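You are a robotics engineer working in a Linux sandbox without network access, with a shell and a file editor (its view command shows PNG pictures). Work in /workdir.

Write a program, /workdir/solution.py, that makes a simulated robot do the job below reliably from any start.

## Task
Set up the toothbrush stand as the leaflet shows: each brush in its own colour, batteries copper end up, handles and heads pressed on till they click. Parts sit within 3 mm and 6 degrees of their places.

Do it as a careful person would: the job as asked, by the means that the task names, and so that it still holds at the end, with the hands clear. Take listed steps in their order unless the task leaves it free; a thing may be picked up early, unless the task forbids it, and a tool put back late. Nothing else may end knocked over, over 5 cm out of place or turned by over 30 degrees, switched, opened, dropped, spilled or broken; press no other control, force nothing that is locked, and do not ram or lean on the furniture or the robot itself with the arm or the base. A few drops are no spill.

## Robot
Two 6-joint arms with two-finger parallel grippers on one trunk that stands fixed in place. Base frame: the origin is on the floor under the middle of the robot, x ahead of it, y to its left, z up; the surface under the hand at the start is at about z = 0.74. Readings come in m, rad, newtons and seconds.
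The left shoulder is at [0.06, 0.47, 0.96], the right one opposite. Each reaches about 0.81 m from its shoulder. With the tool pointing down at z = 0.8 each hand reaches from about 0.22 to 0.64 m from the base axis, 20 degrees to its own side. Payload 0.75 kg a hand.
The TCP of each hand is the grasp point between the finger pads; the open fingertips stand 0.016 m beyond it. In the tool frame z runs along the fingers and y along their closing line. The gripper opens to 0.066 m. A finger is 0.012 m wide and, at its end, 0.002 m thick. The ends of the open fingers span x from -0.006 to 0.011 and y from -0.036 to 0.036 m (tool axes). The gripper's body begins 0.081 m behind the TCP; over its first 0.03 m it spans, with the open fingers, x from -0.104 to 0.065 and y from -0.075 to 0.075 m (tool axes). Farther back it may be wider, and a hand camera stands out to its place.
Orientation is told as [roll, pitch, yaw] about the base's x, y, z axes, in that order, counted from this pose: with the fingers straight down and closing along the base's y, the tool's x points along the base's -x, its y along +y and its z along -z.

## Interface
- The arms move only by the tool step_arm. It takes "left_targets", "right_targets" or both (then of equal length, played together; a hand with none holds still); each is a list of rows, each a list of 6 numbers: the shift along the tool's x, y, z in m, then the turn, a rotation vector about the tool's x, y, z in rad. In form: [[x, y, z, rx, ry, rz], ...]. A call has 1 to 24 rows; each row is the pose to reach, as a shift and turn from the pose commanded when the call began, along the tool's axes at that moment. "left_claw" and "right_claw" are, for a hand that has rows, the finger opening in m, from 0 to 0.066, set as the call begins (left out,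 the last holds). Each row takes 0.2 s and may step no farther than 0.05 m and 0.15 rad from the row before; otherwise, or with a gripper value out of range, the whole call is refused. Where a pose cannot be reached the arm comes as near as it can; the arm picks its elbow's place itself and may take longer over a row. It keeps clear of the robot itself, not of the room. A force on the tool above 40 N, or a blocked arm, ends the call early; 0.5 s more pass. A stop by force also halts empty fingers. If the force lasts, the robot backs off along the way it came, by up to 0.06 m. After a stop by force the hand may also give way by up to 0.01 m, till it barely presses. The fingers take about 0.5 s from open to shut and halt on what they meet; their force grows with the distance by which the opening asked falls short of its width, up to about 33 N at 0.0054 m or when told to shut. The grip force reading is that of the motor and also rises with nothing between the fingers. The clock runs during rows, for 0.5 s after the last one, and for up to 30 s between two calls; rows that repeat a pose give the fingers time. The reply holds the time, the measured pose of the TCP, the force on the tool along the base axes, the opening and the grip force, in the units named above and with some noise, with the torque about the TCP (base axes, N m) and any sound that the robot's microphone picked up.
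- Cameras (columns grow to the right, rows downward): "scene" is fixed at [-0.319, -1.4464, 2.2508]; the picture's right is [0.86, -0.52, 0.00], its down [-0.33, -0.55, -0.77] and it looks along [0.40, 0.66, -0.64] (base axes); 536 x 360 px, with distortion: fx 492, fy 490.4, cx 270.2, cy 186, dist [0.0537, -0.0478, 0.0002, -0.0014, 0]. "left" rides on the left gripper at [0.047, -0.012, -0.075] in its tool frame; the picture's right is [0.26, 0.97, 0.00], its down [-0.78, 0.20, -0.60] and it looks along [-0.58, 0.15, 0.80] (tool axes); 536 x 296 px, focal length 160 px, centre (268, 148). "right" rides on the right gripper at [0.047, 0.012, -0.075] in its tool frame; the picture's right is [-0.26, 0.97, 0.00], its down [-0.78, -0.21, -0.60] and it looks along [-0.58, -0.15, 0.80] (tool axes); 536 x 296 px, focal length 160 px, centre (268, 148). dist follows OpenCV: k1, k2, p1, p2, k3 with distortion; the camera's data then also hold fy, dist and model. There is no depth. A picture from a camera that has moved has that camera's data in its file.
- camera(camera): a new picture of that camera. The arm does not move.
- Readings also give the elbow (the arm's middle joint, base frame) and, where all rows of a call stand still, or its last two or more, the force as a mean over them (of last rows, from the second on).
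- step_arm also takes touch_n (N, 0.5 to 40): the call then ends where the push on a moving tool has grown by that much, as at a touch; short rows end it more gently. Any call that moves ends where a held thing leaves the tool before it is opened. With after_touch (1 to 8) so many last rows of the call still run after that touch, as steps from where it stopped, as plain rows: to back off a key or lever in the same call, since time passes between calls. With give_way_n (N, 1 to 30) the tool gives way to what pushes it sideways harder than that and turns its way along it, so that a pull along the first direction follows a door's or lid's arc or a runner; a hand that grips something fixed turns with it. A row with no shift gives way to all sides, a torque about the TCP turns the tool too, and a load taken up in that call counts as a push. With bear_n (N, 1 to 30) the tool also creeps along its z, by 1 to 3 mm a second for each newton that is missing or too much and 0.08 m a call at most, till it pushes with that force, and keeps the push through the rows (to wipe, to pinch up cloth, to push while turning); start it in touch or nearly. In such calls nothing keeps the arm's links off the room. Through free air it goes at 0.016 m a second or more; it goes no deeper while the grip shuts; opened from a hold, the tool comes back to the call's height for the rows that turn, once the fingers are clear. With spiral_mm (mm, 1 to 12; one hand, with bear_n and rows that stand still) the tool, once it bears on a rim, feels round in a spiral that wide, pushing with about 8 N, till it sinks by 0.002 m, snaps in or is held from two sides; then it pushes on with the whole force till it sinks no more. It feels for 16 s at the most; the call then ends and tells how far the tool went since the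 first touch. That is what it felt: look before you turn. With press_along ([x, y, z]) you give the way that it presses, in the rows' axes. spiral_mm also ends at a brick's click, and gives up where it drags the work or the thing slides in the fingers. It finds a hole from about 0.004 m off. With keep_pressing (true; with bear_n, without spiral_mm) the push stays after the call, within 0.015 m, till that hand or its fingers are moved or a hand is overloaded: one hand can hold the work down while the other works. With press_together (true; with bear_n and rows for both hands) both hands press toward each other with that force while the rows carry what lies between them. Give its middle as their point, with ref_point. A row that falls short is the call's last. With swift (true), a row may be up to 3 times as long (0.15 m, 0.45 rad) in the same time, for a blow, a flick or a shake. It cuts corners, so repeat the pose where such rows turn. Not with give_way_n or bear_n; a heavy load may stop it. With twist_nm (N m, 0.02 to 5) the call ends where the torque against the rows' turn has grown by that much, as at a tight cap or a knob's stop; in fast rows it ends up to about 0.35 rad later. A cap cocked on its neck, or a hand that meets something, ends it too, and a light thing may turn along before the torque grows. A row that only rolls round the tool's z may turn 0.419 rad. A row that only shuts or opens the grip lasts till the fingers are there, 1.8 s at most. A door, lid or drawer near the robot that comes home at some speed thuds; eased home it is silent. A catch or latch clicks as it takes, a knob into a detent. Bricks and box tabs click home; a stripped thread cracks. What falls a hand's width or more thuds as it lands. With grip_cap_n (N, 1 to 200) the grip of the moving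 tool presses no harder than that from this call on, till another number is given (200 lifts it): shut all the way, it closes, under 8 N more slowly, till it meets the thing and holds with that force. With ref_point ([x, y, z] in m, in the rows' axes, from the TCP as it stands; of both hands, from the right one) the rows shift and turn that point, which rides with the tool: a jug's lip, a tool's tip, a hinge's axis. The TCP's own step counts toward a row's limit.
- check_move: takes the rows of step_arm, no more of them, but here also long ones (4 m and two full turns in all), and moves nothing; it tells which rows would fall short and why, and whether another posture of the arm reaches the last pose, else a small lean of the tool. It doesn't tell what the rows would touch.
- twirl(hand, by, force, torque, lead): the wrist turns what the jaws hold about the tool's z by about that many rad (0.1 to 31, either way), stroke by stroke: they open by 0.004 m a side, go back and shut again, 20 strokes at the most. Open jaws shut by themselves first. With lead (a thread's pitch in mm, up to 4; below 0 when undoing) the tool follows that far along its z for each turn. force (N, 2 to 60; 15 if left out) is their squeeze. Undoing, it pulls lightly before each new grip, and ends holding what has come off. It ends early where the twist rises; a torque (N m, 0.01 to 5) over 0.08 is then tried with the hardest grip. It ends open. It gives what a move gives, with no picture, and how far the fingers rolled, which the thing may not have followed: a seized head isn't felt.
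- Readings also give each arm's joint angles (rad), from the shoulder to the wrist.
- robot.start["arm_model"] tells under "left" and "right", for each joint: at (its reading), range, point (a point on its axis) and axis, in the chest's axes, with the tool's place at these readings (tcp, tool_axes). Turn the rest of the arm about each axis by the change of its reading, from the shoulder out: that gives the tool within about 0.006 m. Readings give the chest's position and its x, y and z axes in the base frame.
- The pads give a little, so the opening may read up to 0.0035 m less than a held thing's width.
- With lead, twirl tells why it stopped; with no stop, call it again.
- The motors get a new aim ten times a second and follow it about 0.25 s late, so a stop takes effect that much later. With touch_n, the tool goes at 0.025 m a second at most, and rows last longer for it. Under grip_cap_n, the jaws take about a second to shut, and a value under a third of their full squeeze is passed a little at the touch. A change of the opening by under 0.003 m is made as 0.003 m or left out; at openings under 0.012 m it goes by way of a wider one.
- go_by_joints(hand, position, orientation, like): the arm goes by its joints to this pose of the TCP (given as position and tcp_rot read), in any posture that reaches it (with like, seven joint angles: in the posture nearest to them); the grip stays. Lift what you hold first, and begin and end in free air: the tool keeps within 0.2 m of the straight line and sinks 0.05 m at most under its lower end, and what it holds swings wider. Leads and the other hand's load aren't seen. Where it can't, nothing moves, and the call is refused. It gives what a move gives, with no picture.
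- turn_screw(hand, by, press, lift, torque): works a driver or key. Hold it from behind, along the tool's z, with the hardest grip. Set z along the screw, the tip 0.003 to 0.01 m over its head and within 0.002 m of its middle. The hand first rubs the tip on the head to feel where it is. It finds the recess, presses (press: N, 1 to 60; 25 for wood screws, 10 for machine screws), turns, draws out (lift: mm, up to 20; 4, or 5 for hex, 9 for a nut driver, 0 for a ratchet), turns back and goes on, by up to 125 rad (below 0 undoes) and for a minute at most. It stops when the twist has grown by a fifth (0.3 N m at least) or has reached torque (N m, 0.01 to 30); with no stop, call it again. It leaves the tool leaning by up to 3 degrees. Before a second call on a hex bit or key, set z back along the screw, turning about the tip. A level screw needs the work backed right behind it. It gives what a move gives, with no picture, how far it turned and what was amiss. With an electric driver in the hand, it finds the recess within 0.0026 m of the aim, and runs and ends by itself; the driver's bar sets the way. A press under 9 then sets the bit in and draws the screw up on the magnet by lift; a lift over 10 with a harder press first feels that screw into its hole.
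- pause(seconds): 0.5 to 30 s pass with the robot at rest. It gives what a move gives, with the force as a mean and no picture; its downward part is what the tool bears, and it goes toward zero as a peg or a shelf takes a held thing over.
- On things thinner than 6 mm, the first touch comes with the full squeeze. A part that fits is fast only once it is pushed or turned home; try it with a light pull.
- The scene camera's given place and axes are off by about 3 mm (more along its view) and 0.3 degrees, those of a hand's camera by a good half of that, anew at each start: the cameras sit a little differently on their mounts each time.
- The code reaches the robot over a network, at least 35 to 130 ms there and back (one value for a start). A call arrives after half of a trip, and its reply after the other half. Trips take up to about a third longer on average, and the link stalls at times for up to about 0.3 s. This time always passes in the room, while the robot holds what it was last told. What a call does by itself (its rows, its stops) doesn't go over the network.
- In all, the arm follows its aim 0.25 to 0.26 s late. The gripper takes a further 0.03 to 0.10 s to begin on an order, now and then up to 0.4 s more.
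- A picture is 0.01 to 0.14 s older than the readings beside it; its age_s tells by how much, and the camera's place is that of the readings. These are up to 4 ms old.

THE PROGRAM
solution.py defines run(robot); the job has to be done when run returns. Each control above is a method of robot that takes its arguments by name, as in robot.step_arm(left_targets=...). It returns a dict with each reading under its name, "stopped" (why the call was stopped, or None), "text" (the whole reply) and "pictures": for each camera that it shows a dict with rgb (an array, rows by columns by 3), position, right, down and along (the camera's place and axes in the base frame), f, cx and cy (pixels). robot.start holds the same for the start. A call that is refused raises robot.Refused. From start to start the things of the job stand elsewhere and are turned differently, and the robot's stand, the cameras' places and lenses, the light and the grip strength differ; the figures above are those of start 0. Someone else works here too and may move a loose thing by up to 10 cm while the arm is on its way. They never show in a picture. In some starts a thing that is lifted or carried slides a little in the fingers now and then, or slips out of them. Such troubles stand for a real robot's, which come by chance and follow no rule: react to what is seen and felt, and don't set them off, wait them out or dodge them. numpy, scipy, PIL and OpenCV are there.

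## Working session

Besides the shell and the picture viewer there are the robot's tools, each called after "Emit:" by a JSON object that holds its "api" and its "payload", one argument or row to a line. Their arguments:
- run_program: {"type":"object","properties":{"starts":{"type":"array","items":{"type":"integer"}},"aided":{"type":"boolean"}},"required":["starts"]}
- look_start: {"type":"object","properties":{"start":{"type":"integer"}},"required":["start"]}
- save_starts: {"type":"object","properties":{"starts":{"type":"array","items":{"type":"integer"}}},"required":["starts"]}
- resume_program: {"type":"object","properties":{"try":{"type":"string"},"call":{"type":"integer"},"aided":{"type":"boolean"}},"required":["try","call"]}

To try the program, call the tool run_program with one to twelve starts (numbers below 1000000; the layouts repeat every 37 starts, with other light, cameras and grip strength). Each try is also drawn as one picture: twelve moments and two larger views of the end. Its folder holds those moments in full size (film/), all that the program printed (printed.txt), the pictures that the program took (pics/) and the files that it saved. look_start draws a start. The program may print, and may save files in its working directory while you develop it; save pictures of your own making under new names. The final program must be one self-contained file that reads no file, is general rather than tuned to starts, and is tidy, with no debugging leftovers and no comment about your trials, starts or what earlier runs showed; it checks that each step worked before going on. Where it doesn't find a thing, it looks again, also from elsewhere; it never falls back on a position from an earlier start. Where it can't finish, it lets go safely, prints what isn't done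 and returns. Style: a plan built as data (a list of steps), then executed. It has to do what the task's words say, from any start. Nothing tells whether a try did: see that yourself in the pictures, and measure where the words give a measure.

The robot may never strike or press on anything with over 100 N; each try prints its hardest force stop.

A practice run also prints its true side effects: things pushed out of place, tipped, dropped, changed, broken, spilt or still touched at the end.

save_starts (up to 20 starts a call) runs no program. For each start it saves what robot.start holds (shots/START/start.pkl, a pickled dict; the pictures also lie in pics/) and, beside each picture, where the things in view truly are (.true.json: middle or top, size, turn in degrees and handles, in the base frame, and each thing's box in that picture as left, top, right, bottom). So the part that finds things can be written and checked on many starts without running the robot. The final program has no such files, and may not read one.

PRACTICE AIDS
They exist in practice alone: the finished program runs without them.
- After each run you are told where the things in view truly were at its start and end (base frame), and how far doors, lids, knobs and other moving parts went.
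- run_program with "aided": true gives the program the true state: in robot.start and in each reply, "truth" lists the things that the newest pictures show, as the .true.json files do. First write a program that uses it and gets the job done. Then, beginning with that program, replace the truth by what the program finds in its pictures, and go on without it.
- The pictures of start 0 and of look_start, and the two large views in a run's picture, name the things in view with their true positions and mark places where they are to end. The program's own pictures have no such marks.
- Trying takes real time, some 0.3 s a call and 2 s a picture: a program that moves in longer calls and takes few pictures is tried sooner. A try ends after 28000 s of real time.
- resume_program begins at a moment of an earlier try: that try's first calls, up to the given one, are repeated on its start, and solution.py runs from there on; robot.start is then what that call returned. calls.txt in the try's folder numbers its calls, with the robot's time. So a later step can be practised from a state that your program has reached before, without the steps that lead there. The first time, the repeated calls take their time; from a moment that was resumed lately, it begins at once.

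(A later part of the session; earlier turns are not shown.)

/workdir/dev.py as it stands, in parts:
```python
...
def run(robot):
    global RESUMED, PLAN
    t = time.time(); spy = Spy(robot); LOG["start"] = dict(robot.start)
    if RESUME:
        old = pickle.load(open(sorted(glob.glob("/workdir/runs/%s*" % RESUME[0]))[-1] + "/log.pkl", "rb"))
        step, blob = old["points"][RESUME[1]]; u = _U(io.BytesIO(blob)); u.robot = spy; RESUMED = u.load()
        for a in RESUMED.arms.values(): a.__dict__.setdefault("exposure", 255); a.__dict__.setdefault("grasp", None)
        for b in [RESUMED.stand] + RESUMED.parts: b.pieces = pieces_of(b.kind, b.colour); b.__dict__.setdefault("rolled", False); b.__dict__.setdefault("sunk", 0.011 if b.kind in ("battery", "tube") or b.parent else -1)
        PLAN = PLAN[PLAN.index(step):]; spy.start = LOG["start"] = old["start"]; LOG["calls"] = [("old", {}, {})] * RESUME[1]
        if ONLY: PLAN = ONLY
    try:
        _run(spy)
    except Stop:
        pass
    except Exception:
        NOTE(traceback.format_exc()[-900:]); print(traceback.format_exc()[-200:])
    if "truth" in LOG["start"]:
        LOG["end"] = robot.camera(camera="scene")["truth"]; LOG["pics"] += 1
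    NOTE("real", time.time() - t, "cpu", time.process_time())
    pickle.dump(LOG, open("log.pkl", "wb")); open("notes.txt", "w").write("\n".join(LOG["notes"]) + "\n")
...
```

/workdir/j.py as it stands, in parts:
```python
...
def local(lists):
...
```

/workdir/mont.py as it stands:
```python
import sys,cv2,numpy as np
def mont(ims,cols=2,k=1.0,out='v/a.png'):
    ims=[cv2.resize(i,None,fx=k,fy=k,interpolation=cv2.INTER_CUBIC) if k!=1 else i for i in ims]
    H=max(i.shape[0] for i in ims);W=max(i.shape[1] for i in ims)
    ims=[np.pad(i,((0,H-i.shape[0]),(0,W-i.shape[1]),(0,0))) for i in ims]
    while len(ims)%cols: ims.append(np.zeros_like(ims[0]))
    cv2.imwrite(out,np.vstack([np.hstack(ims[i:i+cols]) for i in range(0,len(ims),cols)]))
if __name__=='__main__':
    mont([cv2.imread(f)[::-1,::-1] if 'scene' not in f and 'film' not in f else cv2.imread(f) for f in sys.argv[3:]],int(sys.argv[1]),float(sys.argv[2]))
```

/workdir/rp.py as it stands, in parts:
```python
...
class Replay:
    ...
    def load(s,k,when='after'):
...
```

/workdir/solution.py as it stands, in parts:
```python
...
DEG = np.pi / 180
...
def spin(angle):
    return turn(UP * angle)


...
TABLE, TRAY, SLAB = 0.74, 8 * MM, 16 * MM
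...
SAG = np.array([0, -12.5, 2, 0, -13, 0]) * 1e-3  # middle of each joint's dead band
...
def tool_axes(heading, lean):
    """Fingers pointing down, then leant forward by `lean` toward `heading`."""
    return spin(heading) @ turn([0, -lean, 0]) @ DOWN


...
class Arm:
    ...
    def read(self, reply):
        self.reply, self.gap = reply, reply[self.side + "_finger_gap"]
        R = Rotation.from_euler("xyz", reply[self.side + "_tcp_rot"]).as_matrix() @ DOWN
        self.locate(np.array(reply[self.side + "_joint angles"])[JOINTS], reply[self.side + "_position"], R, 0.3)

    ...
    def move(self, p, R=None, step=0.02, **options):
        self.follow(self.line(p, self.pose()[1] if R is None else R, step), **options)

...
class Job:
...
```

Emit:
{"api": "run_program", "payload": {
  "starts": [200,201,202,203,204,205,206,207,208,209,210,211]
}}

```text
start 200: the program ran to its end; ended at 944 s after 592 calls; force stops 0; side effects: none; picture: runs/038_start200/film.png
truly, at the start (base frame, m): toothbrush stand middle [0.549, 0.032, 0.755], turned -96.0 degrees; sand timer middle [0.775, 0.352, 0.79], turned -81.0 degrees; mint toothpaste tube middle [0.64, -0.28, 0.81], turned -90.0 degrees; rinsing beaker middle [0.756, 0.465, 0.788], turned -81.0 degrees; battery cup middle [0.662, 0.362, 0.769], turned -81.0 degrees; toothbrush battery middle [0.552, 0.474, 0.773], turned -81.0 degrees; battery cup middle [0.641, 0.488, 0.769], turned -81.0 degrees; toothbrush battery middle [0.563, 0.41, 0.773], turned -81.0 degrees; battery cup middle [0.672, 0.299, 0.769], turned -81.0 degrees; toothbrush battery middle [0.573, 0.347, 0.773], turned -81.0 degrees; battery cup middle [0.651, 0.425, 0.769], turned -81.0 degrees; toothbrush battery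 middle [0.583, 0.284, 0.773], turned -81.0 degrees; brush handle middle [0.535, -0.248, 0.8], turned -90.0 degrees; brush head middle [0.428, -0.376, 0.785], turned -90.0 degrees; brush handle middle [0.535, -0.376, 0.8], turned -90.0 degrees; brush head middle [0.428, -0.312, 0.785], turned -90.0 degrees
truly, at the end (base frame, m): toothbrush stand middle [0.314, -0.023, 0.755], turned -74.0 degrees; sand timer middle [0.32, 0.072, 0.798], turned -36.0 degrees; mint toothpaste tube middle [0.343, -0.01, 0.818], turned -74.0 degrees; rinsing beaker middle [0.366, -0.099, 0.796], turned -79.0 degrees; battery cup middle [0.251, 0.061, 0.777], turned -51.0 degrees; toothbrush battery middle [0.251, 0.061, 0.785], turned -111.0 degrees; battery cup middle [0.269, -0.002, 0.777], turned -79.0 degrees; toothbrush battery middle [0.269, -0.003, 0.785], turned -120.0 degrees; battery cup middle [0.286, -0.064, 0.777], turned -76.0 degrees; toothbrush battery middle [0.286, -0.065, 0.785], turned -109.0 degrees; battery cup middle [0.304, -0.127, 0.777], turned -97.0 degrees; toothbrush battery middle [0.304, -0.127, 0.785], turned -123.0 degrees; brush handle middle [0.251, 0.061, 0.842], turned -73.0 degrees; brush head middle [0.249, 0.061, 0.913], turned -74.0 degrees; brush handle middle [0.269, -0.002, 0.842], turned -74.0 degrees; brush head middle [0.267, -0.003, 0.913], turned -74.0 degrees
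Trouble in drag left: the stand is not where it was

start 201: the program ran to its end; ended at 951 s after 626 calls; force stops 0; side effects: none; picture: runs/038_start201/film.png
truly, at the start (base frame, m): toothbrush stand middle [0.585, 0.02, 0.755], turned -96.0 degrees; sand timer middle [0.729, 0.338, 0.79], turned -81.0 degrees; mint toothpaste tube middle [0.64, -0.28, 0.81], turned -90.0 degrees; rinsing beaker middle [0.712, 0.451, 0.788], turned -81.0 degrees; battery cup middle [0.616, 0.349, 0.769], turned -81.0 degrees; toothbrush battery middle [0.508, 0.462, 0.773], turned -81.0 degrees; battery cup middle [0.597, 0.475, 0.769], turned -81.0 degrees; toothbrush battery middle [0.518, 0.399, 0.773], turned -81.0 degrees; battery cup middle [0.626, 0.285, 0.769], turned -81.0 degrees; toothbrush battery middle [0.527, 0.335, 0.773], turned -81.0 degrees; toothbrush battery middle [0.537, 0.272, 0.773], turned -81.0 degrees; brush handle middle [0.535, -0.248, 0.8], turned -90.0 degrees; brush head middle [0.428, -0.376, 0.785], turned -90.0 degrees; brush handle middle [0.535, -0.376, 0.8], turned -90.0 degrees; brush head middle [0.428, -0.312, 0.785], turned -90.0 degrees; brush handle middle [0.535, -0.184, 0.8], turned -90.0 degrees
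truly, at the end (base frame, m): toothbrush stand middle [0.32, -0.013, 0.755], turned -73.0 degrees; sand timer middle [0.325, 0.082, 0.798], turned -34.0 degrees; mint toothpaste tube middle [0.349, 0.0, 0.818], turned -73.0 degrees; rinsing beaker middle [0.374, -0.089, 0.796], turned -79.0 degrees; battery cup middle [0.256, 0.069, 0.777], turned -47.0 degrees; toothbrush battery middle [0.255, 0.07, 0.785], turned -87.0 degrees; battery cup middle [0.275, 0.007, 0.777], turned -118.0 degrees; toothbrush battery middle [0.275, 0.007, 0.785], turned -77.0 degrees; battery cup middle [0.293, -0.055, 0.777], turned -72.0 degrees; toothbrush battery middle [0.293, -0.054, 0.785], turned -108.0 degrees; battery cup middle [0.313, -0.118, 0.777], turned -96.0 degrees; toothbrush battery middle [0.313, -0.118, 0.785], turned -61.0 degrees; brush handle middle [0.256, 0.069, 0.842], turned -72.0 degrees; brush head middle [0.254, 0.069, 0.913], turned -75.0 degrees; brush handle middle [0.275, 0.007, 0.842], turned -73.0 degrees; brush head middle [0.273, 0.006, 0.913], turned -72.0 degrees
Trouble in fit cup yellow: the yellow cup is not where it was
Trouble in fit battery pink: the battery is not where it was

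start 202: the program ran to its end; ended at 925 s after 591 calls; force stops 0; side effects: none; picture: runs/038_start202/film.png
truly, at the start (base frame, m): toothbrush stand middle [0.538, 0.05, 0.755], turned -73.0 degrees; sand timer middle [0.723, 0.359, 0.79], turned -80.0 degrees; mint toothpaste tube middle [0.64, -0.28, 0.81], turned -90.0 degrees; rinsing beaker middle [0.703, 0.472, 0.788], turned -80.0 degrees; battery cup middle [0.61, 0.367, 0.769], turned -80.0 degrees; toothbrush battery middle [0.51, 0.414, 0.773], turned -80.0 degrees; battery cup middle [0.621, 0.304, 0.769], turned -80.0 degrees; toothbrush battery middle [0.522, 0.351, 0.773], turned -80.0 degrees; battery cup middle [0.599, 0.43, 0.769], turned -80.0 degrees; toothbrush battery middle [0.533, 0.288, 0.773], turned -80.0 degrees; brush handle middle [0.535, -0.248, 0.8], turned -90.0 degrees; brush head middle [0.428, -0.376, 0.785], turned -90.0 degrees; brush handle middle [0.535, -0.376, 0.8], turned -90.0 degrees; brush head middle [0.428, -0.312, 0.785], turned -90.0 degrees; brush handle middle [0.535, -0.184, 0.8], turned -90.0 degrees; brush head middle [0.428, -0.248, 0.785], turned -90.0 degrees
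truly, at the end (base frame, m): toothbrush stand middle [0.33, -0.011, 0.755], turned -71.0 degrees; sand timer middle [0.332, 0.084, 0.798], turned -46.0 degrees; mint toothpaste tube middle [0.359, 0.004, 0.818], turned -70.0 degrees; rinsing beaker middle [0.386, -0.084, 0.796], turned -119.0 degrees; battery cup middle [0.263, 0.07, 0.777], turned -46.0 degrees; toothbrush battery middle [0.263, 0.07, 0.785], turned -111.0 degrees; battery cup middle [0.284, 0.008, 0.777], turned -90.0 degrees; toothbrush battery middle [0.284, 0.008, 0.785], turned -89.0 degrees; battery cup middle [0.305, -0.054, 0.777], turned -71.0 degrees; toothbrush battery middle [0.305, -0.054, 0.785], turned -89.0 degrees; battery cup middle [0.325, -0.115, 0.777], turned -102.0 degrees; toothbrush battery middle [0.325, -0.115, 0.785], turned -77.0 degrees; brush handle middle [0.263, 0.07, 0.842], turned -70.0 degrees; brush head middle [0.261, 0.069, 0.913], turned -71.0 degrees; brush handle middle [0.284, 0.008, 0.842], turned -71.0 degrees; brush head middle [0.282, 0.007, 0.913], turned -71.0 degrees
Trouble in fit beaker: the beaker is not where it was

start 203: the program ran to its end; ended at 932 s after 614 calls; force stops 0; side effects: none; picture: runs/038_start203/film.png
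truly, at the start (base frame, m): toothbrush stand middle [0.55, 0.041, 0.755], turned -104.0 degrees; sand timer middle [0.726, 0.333, 0.79], turned -84.0 degrees; mint toothpaste tube middle [0.64, -0.28, 0.81], turned -90.0 degrees; rinsing beaker middle [0.714, 0.448, 0.788], turned -84.0 degrees; battery cup middle [0.613, 0.35, 0.769], turned -84.0 degrees; toothbrush battery middle [0.511, 0.469, 0.773], turned -84.0 degrees; toothbrush battery middle [0.518, 0.405, 0.773], turned -84.0 degrees; battery cup middle [0.62, 0.287, 0.769], turned -84.0 degrees; toothbrush battery middle [0.524, 0.342, 0.773], turned -84.0 degrees; battery cup middle [0.607, 0.414, 0.769], turned -84.0 degrees; toothbrush battery middle [0.53, 0.278, 0.773], turned -84.0 degrees; brush handle middle [0.535, -0.248, 0.8], turned -90.0 degrees; brush head middle [0.428, -0.376, 0.785], turned -90.0 degrees; brush handle middle [0.535, -0.376, 0.8], turned -90.0 degrees; brush head middle [0.428, -0.312, 0.785], turned -90.0 degrees; brush handle middle [0.535, -0.184, 0.8], turned -90.0 degrees
truly, at the end (base frame, m): toothbrush stand middle [0.321, -0.015, 0.755], turned -73.0 degrees; sand timer middle [0.325, 0.081, 0.798], turned -37.0 degrees; mint toothpaste tube middle [0.35, 0.0, 0.818], turned -73.0 degrees; rinsing beaker middle [0.375, -0.09, 0.796], turned -81.0 degrees; battery cup middle [0.256, 0.067, 0.777], turned -49.0 degrees; toothbrush battery middle [0.257, 0.067, 0.785], turned -34.0 degrees; battery cup middle [0.275, 0.004, 0.777], turned -76.0 degrees; toothbrush battery middle [0.275, 0.005, 0.785], turned -78.0 degrees; battery cup middle [0.294, -0.057, 0.777], turned -78.0 degrees; toothbrush battery middle [0.294, -0.057, 0.785], turned -79.0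 degrees; battery cup middle [0.314, -0.119, 0.777], turned -111.0 degrees; toothbrush battery middle [0.314, -0.119, 0.785], turned -47.0 degrees; brush handle middle [0.256, 0.067, 0.842], turned -72.0 degrees; brush head middle [0.254, 0.066, 0.913], turned -73.0 degrees; brush handle middle [0.275, 0.004, 0.842], turned -73.0 degrees; brush head middle [0.273, 0.004, 0.913], turned -73.0 degrees

start 204: the program ran to its end; ended at 923 s after 610 calls; force stops 0; side effects: none; picture: runs/038_start204/film.png
truly, at the start (base frame, m): toothbrush stand middle [0.601, 0.03, 0.755], turned -88.0 degrees; sand timer middle [0.709, 0.347, 0.79], turned -87.0 degrees; mint toothpaste tube middle [0.64, -0.28, 0.81], turned -90.0 degrees; rinsing beaker middle [0.703, 0.461, 0.788], turned -87.0 degrees; battery cup middle [0.598, 0.369, 0.769], turned -87.0 degrees; toothbrush battery middle [0.501, 0.492, 0.773], turned -87.0 degrees; battery cup middle [0.591, 0.497, 0.769], turned -87.0 degrees; toothbrush battery middle [0.505, 0.428, 0.773], turned -87.0 degrees; battery cup middle [0.601, 0.305, 0.769], turned -87.0 degrees; toothbrush battery middle [0.508, 0.364, 0.773], turned -87.0 degrees; battery cup middle [0.595, 0.433, 0.769], turned -87.0 degrees; toothbrush battery middle [0.511, 0.3, 0.773], turned -87.0 degrees; brush handle middle [0.535, -0.248, 0.8], turned -90.0 degrees; brush head middle [0.428, -0.376, 0.785], turned -90.0 degrees; brush handle middle [0.535, -0.376, 0.8], turned -90.0 degrees; brush head middle [0.428, -0.312, 0.785], turned -90.0 degrees
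truly, at the end (base frame, m): toothbrush stand middle [0.322, -0.014, 0.755], turned -74.0 degrees; sand timer middle [0.327, 0.081, 0.798], turned -55.0 degrees; mint toothpaste tube middle [0.35, 0.0, 0.818], turned -73.0 degrees; rinsing beaker middle [0.375, -0.09, 0.796], turned -100.0 degrees; battery cup middle [0.258, 0.069, 0.777], turned -58.0 degrees; toothbrush battery middle [0.258, 0.069, 0.785], turned -119.0 degrees; battery cup middle [0.277, 0.006, 0.777], turned -104.0 degrees; toothbrush battery middle [0.277, 0.006, 0.785], turned -88.0 degrees; battery cup middle [0.294, -0.055, 0.777], turned -86.0 degrees; toothbrush battery middle [0.295, -0.056, 0.785], turned -121.0 degrees; battery cup middle [0.312, -0.118, 0.777], turned -113.0 degrees; toothbrush battery middle [0.312, -0.118, 0.785], turned -89.0 degrees; brush handle middle [0.258, 0.069, 0.842], turned -73.0 degrees; brush head middle [0.256, 0.068, 0.913], turned -73.0 degrees; brush handle middle [0.277, 0.006, 0.842], turned -74.0 degrees; brush head middle [0.275, 0.006, 0.913], turned -73.0 degrees
Trouble in drag left: the stand is not where it was

start 205: the program ran to its end; ended at 962 s after 612 calls; force stops 0; side effects: none; picture: runs/038_start205/film.png
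truly, at the start (base frame, m): toothbrush stand middle [0.555, 0.054, 0.755], turned -83.0 degrees; sand timer middle [0.741, 0.385, 0.79], turned -75.0 degrees; mint toothpaste tube middle [0.631, -0.271, 0.81], turned -91.0 degrees; rinsing beaker middle [0.712, 0.497, 0.788], turned -75.0 degrees; battery cup middle [0.628, 0.385, 0.769], turned -75.0 degrees; toothbrush battery middle [0.508, 0.486, 0.773], turned -75.0 degrees; battery cup middle [0.595, 0.509, 0.769], turned -75.0 degrees; toothbrush battery middle [0.524, 0.424, 0.773], turned -75.0 degrees; battery cup middle [0.644, 0.323, 0.769], turned -75.0 degrees; toothbrush battery middle [0.541, 0.362, 0.773], turned -75.0 degrees; battery cup middle [0.612, 0.447, 0.769], turned -75.0 degrees; toothbrush battery middle [0.557, 0.3, 0.773], turned -75.0 degrees; brush handle middle [0.527, -0.237, 0.8], turned -91.0 degrees; brush head middle [0.417, -0.362, 0.785], turned -91.0 degrees; brush handle middle [0.524, -0.364, 0.8], turned -91.0 degrees; brush head middle [0.419, -0.298, 0.785], turned -91.0 degrees
truly, at the end (base frame, m): toothbrush stand middle [0.326, 0.004, 0.755], turned -72.0 degrees; sand timer middle [0.328, 0.1, 0.798], turned -42.0 degrees; mint toothpaste tube middle [0.355, 0.019, 0.818], turned -70.0 degrees; rinsing beaker middle [0.381, -0.07, 0.796], turned -87.0 degrees; battery cup middle [0.26, 0.085, 0.777], turned -42.0 degrees; toothbrush battery middle [0.26, 0.084, 0.785], turned -117.0 degrees; battery cup middle [0.28, 0.023, 0.777], turned -85.0 degrees; toothbrush battery middle [0.28, 0.023, 0.785], turned -99.0 degrees; battery cup middle [0.301, -0.038, 0.777], turned -73.0 degrees; toothbrush battery middle [0.301, -0.039, 0.785], turned -116.0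 degrees; battery cup middle [0.321, -0.101, 0.777], turned -103.0 degrees; toothbrush battery middle [0.32, -0.101, 0.785], turned -131.0 degrees; brush handle middle [0.26, 0.085, 0.842], turned -71.0 degrees; brush head middle [0.258, 0.084, 0.913], turned -72.0 degrees; brush handle middle [0.28, 0.023, 0.842], turned -72.0 degrees; brush head middle [0.278, 0.022, 0.913], turned -72.0 degrees

start 206: the program ran to its end; ended at 987 s after 620 calls; force stops 0; side effects: none; picture: runs/038_start206/film.png
truly, at the start (base frame, m): toothbrush stand middle [0.584, 0.054, 0.755], turned -94.0 degrees; sand timer middle [0.752, 0.339, 0.79], turned -87.0 degrees; mint toothpaste tube middle [0.63, -0.276, 0.81], turned -93.0 degrees; rinsing beaker middle [0.745, 0.454, 0.788], turned -87.0 degrees; battery cup middle [0.64, 0.361, 0.769], turned -87.0 degrees; battery cup middle [0.633, 0.489, 0.769], turned -87.0 degrees; toothbrush battery middle [0.547, 0.42, 0.773], turned -87.0 degrees; battery cup middle [0.644, 0.297, 0.769], turned -87.0 degrees; toothbrush battery middle [0.55, 0.356, 0.773], turned -87.0 degrees; battery cup middle [0.637, 0.425, 0.769], turned -87.0 degrees; toothbrush battery middle [0.554, 0.292, 0.773], turned -87.0 degrees; brush handle middle [0.527, -0.238, 0.8], turned -93.0 degrees; brush head middle [0.413, -0.36, 0.785], turned -93.0 degrees; brush handle middle [0.52, -0.366, 0.8], turned -93.0 degrees; brush head middle [0.417, -0.296, 0.785], turned -93.0 degrees; brush handle middle [0.531, -0.174, 0.8], turned -93.0 degrees
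truly, at the end (base frame, m): toothbrush stand middle [0.315, -0.002, 0.755], turned -77.0 degrees; sand timer middle [0.325, 0.093, 0.798], turned -43.0 degrees; mint toothpaste tube middle [0.344, 0.01, 0.818], turned -77.0 degrees; rinsing beaker middle [0.364, -0.081, 0.796], turned -85.0 degrees; battery cup middle [0.255, 0.084, 0.777], turned -56.0 degrees; toothbrush battery middle [0.255, 0.084, 0.785], turned -146.0 degrees; battery cup middle [0.271, 0.021, 0.777], turned -87.0 degrees; toothbrush battery middle [0.271, 0.021, 0.785], turned -123.0 degrees; battery cup middle [0.286, -0.043, 0.777], turned -77.0 degrees; toothbrush battery middle [0.286, -0.044, 0.785], turned -117.0 degrees; battery cup middle [0.301, -0.105, 0.777], turned -104.0 degrees; brush handle middle [0.255, 0.084, 0.842], turned -78.0 degrees; brush head middle [0.253, 0.083, 0.913], turned -77.0 degrees; brush handle middle [0.271, 0.021, 0.842], turned -77.0 degrees; brush head middle [0.269, 0.02, 0.913], turned -77.0 degrees; brush handle middle [0.286, -0.043, 0.842], turned -77.0 degrees

start 207: the program ran to its end; ended at 993 s after 636 calls; force stops 0; side effects: none; picture: runs/038_start207/film.png
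truly, at the start (base frame, m): toothbrush stand middle [0.534, 0.068, 0.755], turned -94.0 degrees; sand timer middle [0.759, 0.365, 0.79], turned -80.0 degrees; mint toothpaste tube middle [0.64, -0.28, 0.81], turned -90.0 degrees; rinsing beaker middle [0.739, 0.479, 0.788], turned -80.0 degrees; battery cup middle [0.646, 0.373, 0.769], turned -80.0 degrees; battery cup middle [0.623, 0.499, 0.769], turned -80.0 degrees; toothbrush battery middle [0.546, 0.42, 0.773], turned -80.0 degrees; battery cup middle [0.658, 0.31, 0.769], turned -80.0 degrees; toothbrush battery middle [0.558, 0.357, 0.773], turned -80.0 degrees; battery cup middle [0.635, 0.436, 0.769], turned -80.0 degrees; toothbrush battery middle [0.569, 0.294, 0.773], turned -80.0 degrees; brush handle middle [0.535, -0.248, 0.8], turned -90.0 degrees; brush head middle [0.428, -0.376, 0.785], turned -90.0 degrees; brush handle middle [0.535, -0.376, 0.8], turned -90.0 degrees; brush head middle [0.428, -0.312, 0.785], turned -90.0 degrees; brush handle middle [0.535, -0.184, 0.8], turned -90.0 degrees
truly, at the end (base frame, m): toothbrush stand middle [0.317, -0.016, 0.755], turned -71.0 degrees; sand timer middle [0.319, 0.079, 0.798], turned -32.0 degrees; mint toothpaste tube middle [0.345, -0.001, 0.818], turned -71.0 degrees; rinsing beaker middle [0.373, -0.089, 0.796], turned -73.0 degrees; battery cup middle [0.25, 0.064, 0.777], turned -49.0 degrees; toothbrush battery middle [0.251, 0.064, 0.785], turned -114.0 degrees; battery cup middle [0.27, 0.003, 0.777], turned -104.0 degrees; toothbrush battery middle [0.27, 0.003, 0.785], turned -124.0 degrees; battery cup middle [0.291, -0.059, 0.777], turned -74.0 degrees; battery cup middle [0.312, -0.121, 0.777], turned -114.0 degrees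; brush head middle [0.248, 0.063, 0.913], turned -72.0 degrees; brush handle middle [0.312, -0.121, 0.842], turned -69.0 degrees; brush board middle [0.538, -0.28, 0.752], turned -90.0 degrees; battery board middle [0.66, 0.408, 0.75], turned -80.0 degrees

start 208: the program ran to its end; ended at 987 s after 610 calls; force stops 0; side effects: none; picture: runs/038_start208/film.png
truly, at the start (base frame, m): toothbrush stand middle [0.567, 0.042, 0.755], turned -75.0 degrees; sand timer middle [0.708, 0.341, 0.79], turned -89.0 degrees; mint toothpaste tube middle [0.64, -0.28, 0.81], turned -90.0 degrees; rinsing beaker middle [0.705, 0.456, 0.788], turned -89.0 degrees; battery cup middle [0.597, 0.367, 0.769], turned -89.0 degrees; toothbrush battery middle [0.504, 0.493, 0.773], turned -89.0 degrees; battery cup middle [0.594, 0.495, 0.769], turned -89.0 degrees; toothbrush battery middle [0.506, 0.429, 0.773], turned -89.0 degrees; battery cup middle [0.599, 0.303, 0.769], turned -89.0 degrees; toothbrush battery middle [0.507, 0.365, 0.773], turned -89.0 degrees; battery cup middle [0.596, 0.431, 0.769], turned -89.0 degrees; toothbrush battery middle [0.509, 0.301, 0.773], turned -89.0 degrees; brush handle middle [0.535, -0.248, 0.8], turned -90.0 degrees; brush head middle [0.428, -0.376, 0.785], turned -90.0 degrees; brush handle middle [0.535, -0.376, 0.8], turned -90.0 degrees; brush head middle [0.428, -0.312, 0.785], turned -90.0 degrees
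truly, at the end (base frame, m): toothbrush stand middle [0.316, -0.012, 0.755], turned -70.0 degrees; sand timer middle [0.316, 0.083, 0.798], turned -58.0 degrees; mint toothpaste tube middle [0.345, 0.004, 0.818], turned -69.0 degrees; rinsing beaker middle [0.374, -0.084, 0.796], turned -92.0 degrees; battery cup middle [0.248, 0.067, 0.777], turned -56.0 degrees; toothbrush battery middle [0.249, 0.067, 0.785], turned -125.0 degrees; battery cup middle [0.27, 0.005, 0.777], turned -101.0 degrees; toothbrush battery middle [0.27, 0.005, 0.785], turned -98.0 degrees; battery cup middle [0.291, -0.056, 0.777], turned -83.0 degrees; toothbrush battery middle [0.291, -0.057, 0.785], turned -113.0 degrees; battery cup middle [0.314, -0.117, 0.777], turned -99.0 degrees; toothbrush battery middle [0.314, -0.117, 0.785], turned -87.0 degrees; brush handle middle [0.248, 0.067, 0.842], turned -67.0 degrees; brush head middle [0.246, 0.066, 0.913], turned -71.0 degrees; brush handle middle [0.27, 0.005, 0.842], turned -67.0 degrees; brush head middle [0.268, 0.004, 0.913], turned -68.0 degrees

start 209: the program ran to its end; ended at 908 s after 593 calls; force stops 0; side effects: none; picture: runs/038_start209/film.png
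truly, at the start (base frame, m): toothbrush stand middle [0.554, 0.043, 0.755], turned -73.0 degrees; sand timer middle [0.734, 0.336, 0.79], turned -93.0 degrees; mint toothpaste tube middle [0.626, -0.281, 0.81], turned -92.0 degrees; rinsing beaker middle [0.741, 0.451, 0.788], turned -93.0 degrees; battery cup middle [0.626, 0.37, 0.769], turned -93.0 degrees; toothbrush battery middle [0.544, 0.503, 0.773], turned -93.0 degrees; battery cup middle [0.634, 0.498, 0.769], turned -93.0 degrees; toothbrush battery middle [0.54, 0.44, 0.773], turned -93.0 degrees; battery cup middle [0.622, 0.306, 0.769], turned -93.0 degrees; toothbrush battery middle [0.536, 0.376, 0.773], turned -93.0 degrees; battery cup middle [0.63, 0.434, 0.769], turned -93.0 degrees; toothbrush battery middle [0.533, 0.312, 0.773], turned -93.0 degrees; brush handle middle [0.523, -0.245, 0.8], turned -92.0 degrees; brush head middle [0.411, -0.369, 0.785], turned -92.0 degrees; brush handle middle [0.518, -0.373, 0.8], turned -92.0 degrees; brush head middle [0.413, -0.305, 0.785], turned -92.0 degrees
truly, at the end (base frame, m): toothbrush stand middle [0.322, -0.003, 0.755], turned -73.0 degrees; sand timer middle [0.327, 0.093, 0.798], turned -63.0 degrees; mint toothpaste tube middle [0.351, 0.011, 0.818], turned -73.0 degrees; rinsing beaker middle [0.376, -0.078, 0.796], turned -92.0 degrees; battery cup middle [0.258, 0.079, 0.777], turned -60.0 degrees; toothbrush battery middle [0.258, 0.08, 0.785], turned -152.0 degrees; battery cup middle [0.277, 0.018, 0.777], turned -109.0 degrees; toothbrush battery middle [0.276, 0.018, 0.785], turned -143.0 degrees; battery cup middle [0.295, -0.044, 0.777], turned -78.0 degrees; toothbrush battery middle [0.295, -0.044, 0.785], turned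 -135.0 degrees; battery cup middle [0.314, -0.107, 0.777], turned -104.0 degrees; toothbrush battery middle [0.314, -0.107, 0.785], turned -161.0 degrees; brush handle middle [0.258, 0.079, 0.842], turned -72.0 degrees; brush head middle [0.256, 0.079, 0.913], turned -73.0 degrees; brush handle middle [0.277, 0.018, 0.842], turned -73.0 degrees; brush head middle [0.275, 0.017, 0.913], turned -73.0 degrees

start 210: the program ran to its end; ended at 899 s after 592 calls; force stops 0; side effects: none; picture: runs/038_start210/film.png
truly, at the start (base frame, m): toothbrush stand middle [0.573, 0.066, 0.755], turned -84.0 degrees; sand timer middle [0.712, 0.369, 0.79], turned -81.0 degrees; mint toothpaste tube middle [0.633, -0.253, 0.81], turned -89.0 degrees; rinsing beaker middle [0.694, 0.482, 0.788], turned -81.0 degrees; battery cup middle [0.599, 0.379, 0.769], turned -81.0 degrees; toothbrush battery middle [0.49, 0.49, 0.773], turned -81.0 degrees; toothbrush battery middle [0.5, 0.427, 0.773], turned -81.0 degrees; battery cup middle [0.61, 0.315, 0.769], turned -81.0 degrees; toothbrush battery middle [0.51, 0.364, 0.773], turned -81.0 degrees; toothbrush battery middle [0.521, 0.301, 0.773], turned -81.0 degrees; brush handle middle [0.528, -0.222, 0.8], turned -89.0 degrees; brush head middle [0.423, -0.352, 0.785], turned -89.0 degrees; brush handle middle [0.53, -0.35, 0.8], turned -89.0 degrees; brush head middle [0.422, -0.288, 0.785], turned -89.0 degrees; brush handle middle [0.527, -0.158, 0.8], turned -89.0 degrees; brush head middle [0.421, -0.224, 0.785], turned -89.0 degrees
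truly, at the end (base frame, m): toothbrush stand middle [0.316, 0.017, 0.755], turned -73.0 degrees; sand timer middle [0.32, 0.113, 0.798], turned -49.0 degrees; mint toothpaste tube middle [0.345, 0.032, 0.818], turned -74.0 degrees; rinsing beaker middle [0.37, -0.057, 0.796], turned -154.0 degrees; battery cup middle [0.251, 0.099, 0.777], turned -49.0 degrees; toothbrush battery middle [0.252, 0.1, 0.785], turned -131.0 degrees; battery cup middle [0.27, 0.038, 0.777], turned -103.0 degrees; toothbrush battery middle [0.27, 0.038, 0.785], turned -116.0 degrees; battery cup middle [0.289, -0.025, 0.777], turned -76.0 degrees; toothbrush battery middle [0.289, -0.025, 0.785], turned -115.0 degrees; battery cup middle [0.309, -0.087, 0.777], turned -105.0 degrees; toothbrush battery middle [0.308, -0.087, 0.785], turned -77.0 degrees; brush handle middle [0.251, 0.099, 0.842], turned -72.0 degrees; brush head middle [0.249, 0.099, 0.913], turned -72.0 degrees; brush handle middle [0.27, 0.038, 0.842], turned -73.0 degrees; brush head middle [0.268, 0.037, 0.913], turned -72.0 degrees

start 211: the program ran to its end; ended at 891 s after 589 calls; force stops 0; side effects: none; picture: runs/038_start211/film.png
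truly, at the start (base frame, m): toothbrush stand middle [0.578, 0.016, 0.755], turned -94.0 degrees; sand timer middle [0.717, 0.323, 0.79], turned -85.0 degrees; mint toothpaste tube middle [0.64, -0.28, 0.81], turned -90.0 degrees; rinsing beaker middle [0.706, 0.438, 0.788], turned -85.0 degrees; battery cup middle [0.605, 0.341, 0.769], turned -85.0 degrees; toothbrush battery middle [0.503, 0.46, 0.773], turned -85.0 degrees; battery cup middle [0.593, 0.468, 0.769], turned -85.0 degrees; toothbrush battery middle [0.509, 0.396, 0.773], turned -85.0 degrees; battery cup middle [0.611, 0.277, 0.769], turned -85.0 degrees; toothbrush battery middle [0.516, 0.332, 0.773], turned -85.0 degrees; battery cup middle [0.599, 0.404, 0.769], turned -85.0 degrees; toothbrush battery middle [0.522, 0.268, 0.773], turned -85.0 degrees; brush handle middle [0.535, -0.248, 0.8], turned -90.0 degrees; brush head middle [0.428, -0.376, 0.785], turned -90.0 degrees; brush handle middle [0.535, -0.376, 0.8], turned -90.0 degrees; brush head middle [0.428, -0.312, 0.785], turned -90.0 degrees
truly, at the end (base frame, m): toothbrush stand middle [0.314, -0.015, 0.755], turned -77.0 degrees; sand timer middle [0.325, 0.079, 0.798], turned -57.0 degrees; mint toothpaste tube middle [0.344, -0.004, 0.818], turned -76.0 degrees; rinsing beaker middle [0.362, -0.094, 0.796], turned -71.0 degrees; battery cup middle [0.256, 0.071, 0.777], turned -56.0 degrees; toothbrush battery middle [0.256, 0.071, 0.785], turned -114.0 degrees; battery cup middle [0.269, 0.008, 0.777], turned -100.0 degrees; toothbrush battery middle [0.27, 0.008, 0.785], turned -86.0 degrees; battery cup middle [0.283, -0.056, 0.777], turned -85.0 degrees; toothbrush battery middle [0.283, -0.056, 0.785], turned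 -99.0 degrees; battery cup middle [0.298, -0.118, 0.777], turned -116.0 degrees; toothbrush battery middle [0.298, -0.118, 0.785], turned -83.0 degrees; brush handle middle [0.256, 0.071, 0.842], turned -76.0 degrees; brush head middle [0.254, 0.071, 0.913], turned -79.0 degrees; brush handle middle [0.269, 0.008, 0.842], turned -79.0 degrees; brush head middle [0.268, 0.008, 0.913], turned -77.0 degrees
```

```bash
cd /workdir && cat > z15.py <<'E'
import cv2,glob,sys,numpy as np
from mont import mont
ims=[]
for d in sorted(glob.glob('runs/%s*'%sys.argv[1])):
    im=cv2.imread(sorted(glob.glob(d+'/film/*.png'))[-1]); h,w=im.shape[:2]
    c=im[int(.62*h):,int(.40*w):int(.78*w)]; c=cv2.resize(c,(420,int(420*c.shape[0]/c.shape[1])),interpolation=cv2.INTER_CUBIC)
    cv2.putText(c,d.split('_')[-1],(3,14),0,.5,(0,0,0)); ims.append(c)
mont(ims,3)
E
python3 z15.py 038; for d in runs/038*; do echo -n "$(tail -1 $d/calls.txt | cut -c1-40) | "; done
```

```text
592 944.4 s step_arm | 626 950.8 s step_arm | 591 924.7 s step_arm | 614 931.6 s step_arm | 610 922.8 s step_arm | 612 962.1 s step_arm | 620 986.5 s step_arm | 636 992.5 s step_arm | 610 986.9 s step_arm | 593 908.0 s step_arm | 592 898.8 s step_arm | 589 891.3 s step_arm | 
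```

View /workdir/v/a.png

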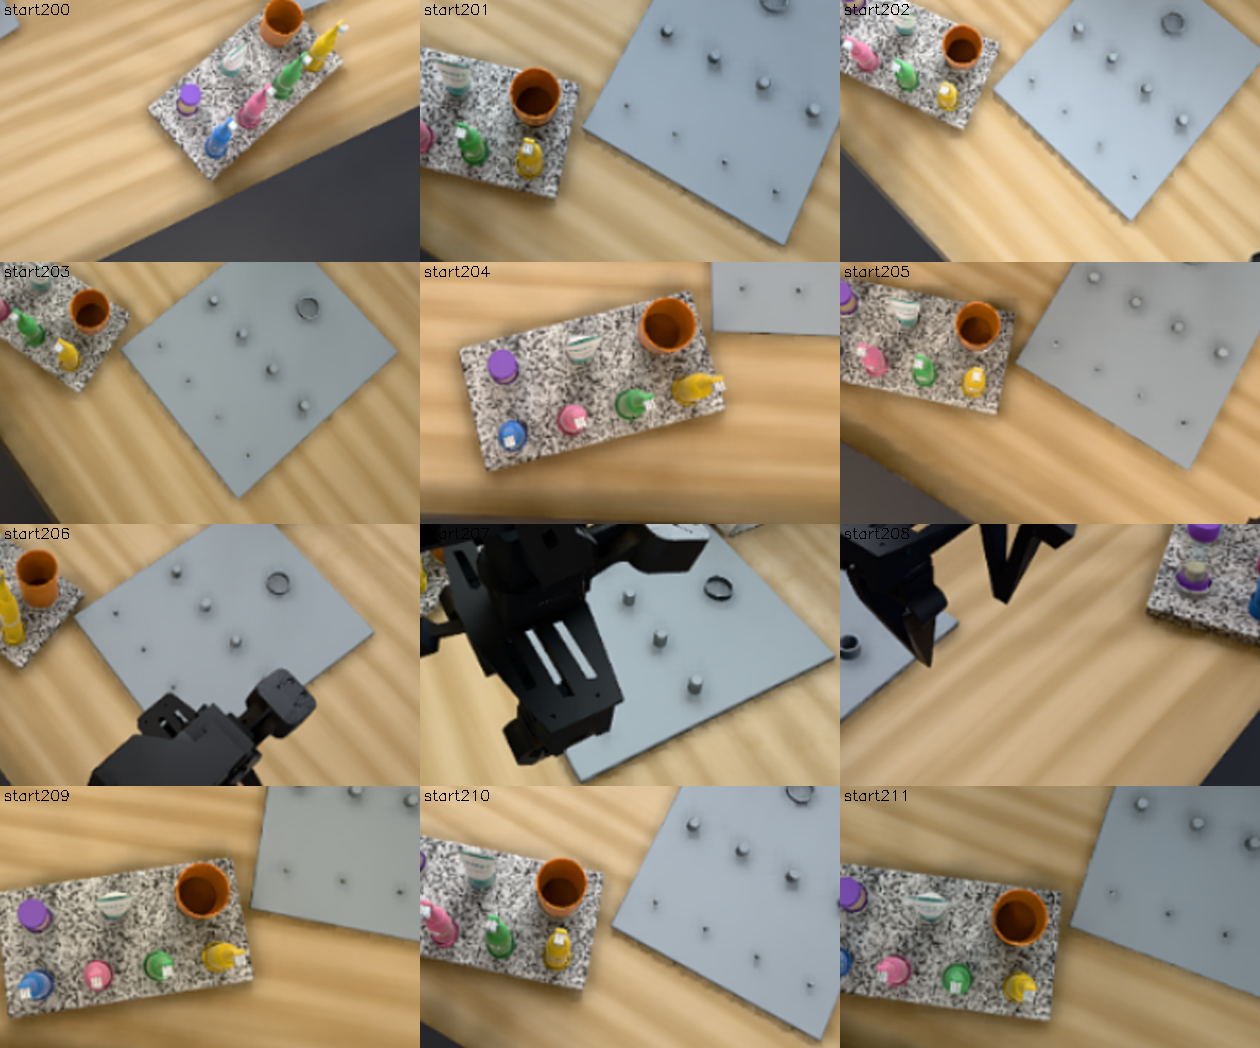

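```bash
cd /workdir && python3 - <<'E'
src=open('old/final_c.py').read()
j=open('j.py').read(); local=j[j.index('Z=dict'):j.index('for d in sorted')]
open('measure.py','w').write(src+'\n\n'+local+'''
import pickle, glob
def run(robot):
    lists=[robot.camera(camera="scene")["truth"], robot.camera(camera="right")["truth"]]
    S=[t for T in lists for t in T if "stand" in t["name"]][0]
    old=pickle.load(open("/workdir/runs/035_start119/log.pkl","rb"))["start"]
    real=robot.start
    class Shim:
        start=old; Refused=robot.Refused
        def __getattr__(s,n): return getattr(robot,n)
    job=Job(Shim()); arm=job.arms["left"]; arm.read(real); arm.command=arm.q+SAG
    yaw=np.radians(S["yaw"]+90); p=np.array([*S["centre"][:2],TABLE])
    arm.move(np.array([0.3,0.3,1.03]),tool_axes(0,0))
    for off in (-0.015,-0.07):
        arm.move(p+spin(yaw)@np.array([-0.038,off,0.275]),tool_axes(yaw-np.pi/2,25*DEG))
        lists.append(robot.camera(camera="left")["truth"])
    lists=[[S]+[t for t in T if "stand" not in t["name"]] for T in lists]
    print("MEASURED",local(lists).replace("(age"," ("))
''')
E
cp measure.py solution.py
```

```text
(no output)
```

Emit:
{"api": "resume_program", "payload": {
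  "try": "038_start207",
  "call": 636,
  "aided": true
}}

```text
start 207: the program ran to its end; ended at 1001 s after 7 calls; force stops 0; side effects: none; picture: runs/039_start207/film.png
truly, at the start (base frame, m): toothbrush stand middle [0.534, 0.068, 0.755], turned -94.0 degrees; sand timer middle [0.759, 0.365, 0.79], turned -80.0 degrees; mint toothpaste tube middle [0.64, -0.28, 0.81], turned -90.0 degrees; rinsing beaker middle [0.739, 0.479, 0.788], turned -80.0 degrees; battery cup middle [0.646, 0.373, 0.769], turned -80.0 degrees; battery cup middle [0.623, 0.499, 0.769], turned -80.0 degrees; toothbrush battery middle [0.546, 0.42, 0.773], turned -80.0 degrees; battery cup middle [0.658, 0.31, 0.769], turned -80.0 degrees; toothbrush battery middle [0.558, 0.357, 0.773], turned -80.0 degrees; battery cup middle [0.635, 0.436, 0.769], turned -80.0 degrees; toothbrush battery middle [0.569, 0.294, 0.773], turned -80.0 degrees; brush handle middle [0.535, -0.248, 0.8], turned -90.0 degrees; brush head middle [0.428, -0.376, 0.785], turned -90.0 degrees; brush handle middle [0.535, -0.376, 0.8], turned -90.0 degrees; brush head middle [0.428, -0.312, 0.785], turned -90.0 degrees; brush handle middle [0.535, -0.184, 0.8], turned -90.0 degrees
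truly, at the end (base frame, m): toothbrush stand middle [0.317, -0.016, 0.755], turned -71.0 degrees; rinsing beaker middle [0.373, -0.089, 0.796], turned -73.0 degrees; battery cup middle [0.312, -0.121, 0.777], turned -114.0 degrees; brush head middle [0.248, 0.063, 0.913], turned -72.0 degrees; brush head middle [0.289, -0.06, 0.913], turned -72.0 degrees; brush handle middle [0.312, -0.121, 0.842], turned -69.0 degrees; brush head middle [0.31, -0.122, 0.913], turned -69.0 degrees; brush board middle [0.538, -0.28, 0.752], turned -90.0 degrees
MEASURED 14/19 max 1.9mm yaw +1,-1,+2,-1,-1,+2,+0
```

```bash
cd /workdir && python3 - <<'E'
s=open('measure.py').read(); i=s.index('    job=Job(Shim())'); j=s.index('    lists=[[S]')
s=s[:i]+'''    job=Job(Shim()); yaw=np.radians(S["yaw"]+90); p=np.array([*S["centre"][:2],TABLE])
    for side in "left","right":
        arm=job.arms[side]; arm.read(real); arm.command=arm.q+SAG; home=np.array([0.3,0.36*arm.sign,1.03]); g=arm.sign
        arm.move(home,tool_axes(0,0))
        for at,head,lean in ((-0.03,0.2*g,0.26),-g*70,20),((-0.06,0.07*g,0.26),0,0),((-0.038,0.0,0.26),-g*90,25),((0.07,0.1*g,0.25),-g*100,10):
            try: arm.move(p+spin(yaw)@np.array(at),tool_axes(yaw+head*DEG,lean*DEG))
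            except Trouble: continue
            lists.append(robot.camera(camera=side)["truth"])
        arm.move(home+[0,0.09*g,0],tool_axes(0,0))
'''+s[j:]
open('measure.py','w').write(s)
E
cp measure.py solution.py
```

```text
(no output)
```

Emit:
{"api": "resume_program", "payload": {
  "try": "038_start207",
  "call": 636,
  "aided": true
}}

```text
start 207: the program ran to its end; ended at 1034 s after 22 calls; force stops 0; side effects: none; picture: runs/040_start207/film.png
truly, at the start (base frame, m): toothbrush stand middle [0.534, 0.068, 0.755], turned -94.0 degrees; sand timer middle [0.759, 0.365, 0.79], turned -80.0 degrees; mint toothpaste tube middle [0.64, -0.28, 0.81], turned -90.0 degrees; rinsing beaker middle [0.739, 0.479, 0.788], turned -80.0 degrees; battery cup middle [0.646, 0.373, 0.769], turned -80.0 degrees; battery cup middle [0.623, 0.499, 0.769], turned -80.0 degrees; toothbrush battery middle [0.546, 0.42, 0.773], turned -80.0 degrees; battery cup middle [0.658, 0.31, 0.769], turned -80.0 degrees; toothbrush battery middle [0.558, 0.357, 0.773], turned -80.0 degrees; battery cup middle [0.635, 0.436, 0.769], turned -80.0 degrees; toothbrush battery middle [0.569, 0.294, 0.773], turned -80.0 degrees; brush handle middle [0.535, -0.248, 0.8], turned -90.0 degrees; brush head middle [0.428, -0.376, 0.785], turned -90.0 degrees; brush handle middle [0.535, -0.376, 0.8], turned -90.0 degrees; brush head middle [0.428, -0.312, 0.785], turned -90.0 degrees; brush handle middle [0.535, -0.184, 0.8], turned -90.0 degrees
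truly, at the end (base frame, m): toothbrush stand middle [0.317, -0.016, 0.755], turned -71.0 degrees; sand timer middle [0.319, 0.079, 0.798], turned -32.0 degrees; mint toothpaste tube middle [0.345, -0.001, 0.818], turned -71.0 degrees; rinsing beaker middle [0.373, -0.089, 0.796], turned -73.0 degrees; battery cup middle [0.25, 0.064, 0.777], turned -49.0 degrees; battery cup middle [0.27, 0.003, 0.777], turned -104.0 degrees; battery cup middle [0.291, -0.059, 0.777], turned -74.0 degrees; battery cup middle [0.312, -0.121, 0.777], turned -114.0 degrees; brush handle middle [0.25, 0.064, 0.842], turned -70.0 degrees; brush head middle [0.248, 0.063, 0.913], turned -72.0 degrees; brush handle middle [0.27, 0.003, 0.842], turned -71.0 degrees; brush handle middle [0.291, -0.06, 0.842], turned -72.0 degrees; brush handle middle [0.312, -0.121, 0.842], turned -69.0 degrees; brush head middle [0.31, -0.122, 0.913], turned -69.0 degrees; brush board middle [0.538, -0.28, 0.752], turned -90.0 degrees
MEASURED 15/19 max 1.2mm yaw +1,+0,-1,+2,-1,-1,-1,+2,+0
```

Emit:
{"api": "resume_program", "payload": {
  "try": "038_start200",
  "call": 592,
  "aided": true
}}

```text
start 200: the program ran to its end; ended at 987 s after 22 calls; force stops 0; side effects: none; picture: runs/041_start200/film.png
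truly, at the start (base frame, m): toothbrush stand middle [0.549, 0.032, 0.755], turned -96.0 degrees; sand timer middle [0.775, 0.352, 0.79], turned -81.0 degrees; mint toothpaste tube middle [0.64, -0.28, 0.81], turned -90.0 degrees; rinsing beaker middle [0.756, 0.465, 0.788], turned -81.0 degrees; battery cup middle [0.662, 0.362, 0.769], turned -81.0 degrees; toothbrush battery middle [0.552, 0.474, 0.773], turned -81.0 degrees; battery cup middle [0.641, 0.488, 0.769], turned -81.0 degrees; toothbrush battery middle [0.563, 0.41, 0.773], turned -81.0 degrees; battery cup middle [0.672, 0.299, 0.769], turned -81.0 degrees; toothbrush battery middle [0.573, 0.347, 0.773], turned -81.0 degrees; battery cup middle [0.651, 0.425, 0.769], turned -81.0 degrees; toothbrush battery middle [0.583, 0.284, 0.773], turned -81.0 degrees; brush handle middle [0.535, -0.248, 0.8], turned -90.0 degrees; brush head middle [0.428, -0.376, 0.785], turned -90.0 degrees; brush handle middle [0.535, -0.376, 0.8], turned -90.0 degrees; brush head middle [0.428, -0.312, 0.785], turned -90.0 degrees
truly, at the end (base frame, m): toothbrush stand middle [0.314, -0.023, 0.755], turned -74.0 degrees; sand timer middle [0.32, 0.072, 0.798], turned -36.0 degrees; mint toothpaste tube middle [0.343, -0.01, 0.818], turned -74.0 degrees; rinsing beaker middle [0.366, -0.099, 0.796], turned -79.0 degrees; battery cup middle [0.251, 0.061, 0.777], turned -51.0 degrees; battery cup middle [0.269, -0.002, 0.777], turned -79.0 degrees; battery cup middle [0.304, -0.127, 0.777], turned -97.0 degrees; brush handle middle [0.251, 0.061, 0.842], turned -73.0 degrees; brush head middle [0.249, 0.061, 0.913], turned -74.0 degrees; brush handle middle [0.269, -0.002, 0.842], turned -74.0 degrees; brush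 head middle [0.267, -0.003, 0.913], turned -74.0 degrees; brush handle middle [0.286, -0.064, 0.842], turned -75.0 degrees; brush head middle [0.284, -0.065, 0.913], turned -74.0 degrees; brush handle middle [0.304, -0.127, 0.842], turned -73.0 degrees; brush head middle [0.301, -0.128, 0.913], turned -74.0 degrees; brush board middle [0.539, -0.28, 0.752], turned -90.0 degrees
MEASURED 17/19 max 1.4mm yaw +1,+0,-1,+1,+0,+0,+0,+0,+0
```

Emit:
{"api": "resume_program", "payload": {
  "try": "038_start201",
  "call": 626,
  "aided": true
}}

```text
start 201: the program ran to its end; ended at 991 s after 22 calls; force stops 0; side effects: none; picture: runs/042_start201/film.png
truly, at the start (base frame, m): toothbrush stand middle [0.585, 0.02, 0.755], turned -96.0 degrees; sand timer middle [0.729, 0.338, 0.79], turned -81.0 degrees; mint toothpaste tube middle [0.64, -0.28, 0.81], turned -90.0 degrees; rinsing beaker middle [0.712, 0.451, 0.788], turned -81.0 degrees; battery cup middle [0.616, 0.349, 0.769], turned -81.0 degrees; toothbrush battery middle [0.508, 0.462, 0.773], turned -81.0 degrees; battery cup middle [0.597, 0.475, 0.769], turned -81.0 degrees; toothbrush battery middle [0.518, 0.399, 0.773], turned -81.0 degrees; battery cup middle [0.626, 0.285, 0.769], turned -81.0 degrees; toothbrush battery middle [0.527, 0.335, 0.773], turned -81.0 degrees; toothbrush battery middle [0.537, 0.272, 0.773], turned -81.0 degrees; brush handle middle [0.535, -0.248, 0.8], turned -90.0 degrees; brush head middle [0.428, -0.376, 0.785], turned -90.0 degrees; brush handle middle [0.535, -0.376, 0.8], turned -90.0 degrees; brush head middle [0.428, -0.312, 0.785], turned -90.0 degrees; brush handle middle [0.535, -0.184, 0.8], turned -90.0 degrees
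truly, at the end (base frame, m): toothbrush stand middle [0.32, -0.013, 0.755], turned -73.0 degrees; sand timer middle [0.325, 0.082, 0.798], turned -34.0 degrees; mint toothpaste tube middle [0.349, 0.0, 0.818], turned -73.0 degrees; rinsing beaker middle [0.374, -0.089, 0.796], turned -79.0 degrees; battery cup middle [0.256, 0.069, 0.777], turned -47.0 degrees; battery cup middle [0.275, 0.007, 0.777], turned -118.0 degrees; battery cup middle [0.293, -0.055, 0.777], turned -72.0 degrees; battery cup middle [0.313, -0.118, 0.777], turned -96.0 degrees; brush handle middle [0.256, 0.069, 0.842], turned -72.0 degrees; brush head middle [0.254, 0.069, 0.913], turned -75.0 degrees; brush handle middle [0.275, 0.007, 0.842], turned -73.0 degrees; brush head middle [0.273, 0.006, 0.913], turned -72.0 degrees; brush handle middle [0.293, -0.055, 0.842], turned -74.0 degrees; brush head middle [0.292, -0.055, 0.913], turned -74.0 degrees; brush handle middle [0.313, -0.118, 0.842], turned -72.0 degrees; brush head middle [0.311, -0.118, 0.913], turned -72.0 degrees
MEASURED 19/19 max 1.2mm yaw +1,+0,-1,+1,-2,+1,-1,+1,+0
```

Emit:
{"api": "resume_program", "payload": {
  "try": "038_start202",
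  "call": 591,
  "aided": true
}}

```text
start 202: the program ran to its end; ended at 966 s after 22 calls; force stops 0; side effects: none; picture: runs/043_start202/film.png
truly, at the start (base frame, m): toothbrush stand middle [0.538, 0.05, 0.755], turned -73.0 degrees; sand timer middle [0.723, 0.359, 0.79], turned -80.0 degrees; mint toothpaste tube middle [0.64, -0.28, 0.81], turned -90.0 degrees; rinsing beaker middle [0.703, 0.472, 0.788], turned -80.0 degrees; battery cup middle [0.61, 0.367, 0.769], turned -80.0 degrees; toothbrush battery middle [0.51, 0.414, 0.773], turned -80.0 degrees; battery cup middle [0.621, 0.304, 0.769], turned -80.0 degrees; toothbrush battery middle [0.522, 0.351, 0.773], turned -80.0 degrees; battery cup middle [0.599, 0.43, 0.769], turned -80.0 degrees; toothbrush battery middle [0.533, 0.288, 0.773], turned -80.0 degrees; brush handle middle [0.535, -0.248, 0.8], turned -90.0 degrees; brush head middle [0.428, -0.376, 0.785], turned -90.0 degrees; brush handle middle [0.535, -0.376, 0.8], turned -90.0 degrees; brush head middle [0.428, -0.312, 0.785], turned -90.0 degrees; brush handle middle [0.535, -0.184, 0.8], turned -90.0 degrees; brush head middle [0.428, -0.248, 0.785], turned -90.0 degrees
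truly, at the end (base frame, m): toothbrush stand middle [0.33, -0.011, 0.755], turned -71.0 degrees; sand timer middle [0.332, 0.084, 0.798], turned -46.0 degrees; mint toothpaste tube middle [0.359, 0.004, 0.818], turned -70.0 degrees; rinsing beaker middle [0.386, -0.084, 0.796], turned -119.0 degrees; battery cup middle [0.263, 0.07, 0.777], turned -46.0 degrees; battery cup middle [0.284, 0.008, 0.777], turned -90.0 degrees; battery cup middle [0.305, -0.054, 0.777], turned -71.0 degrees; battery cup middle [0.325, -0.115, 0.777], turned -102.0 degrees; brush handle middle [0.263, 0.07, 0.842], turned -70.0 degrees; brush head middle [0.261, 0.069, 0.913], turned -71.0 degrees; brush handle middle [0.284, 0.008, 0.842], turned -71.0 degrees; brush head middle [0.282, 0.007, 0.913], turned -71.0 degrees; brush handle middle [0.305, -0.054, 0.842], turned -71.0 degrees; brush head middle [0.303, -0.055, 0.913], turned -71.0 degrees; brush handle middle [0.325, -0.115, 0.842], turned -72.0 degrees; brush head middle [0.323, -0.116, 0.913], turned -71.0 degrees
MEASURED 17/19 max 1.4mm yaw +1,+0,+0,-1,+0,+0,+0,+0,+1
```

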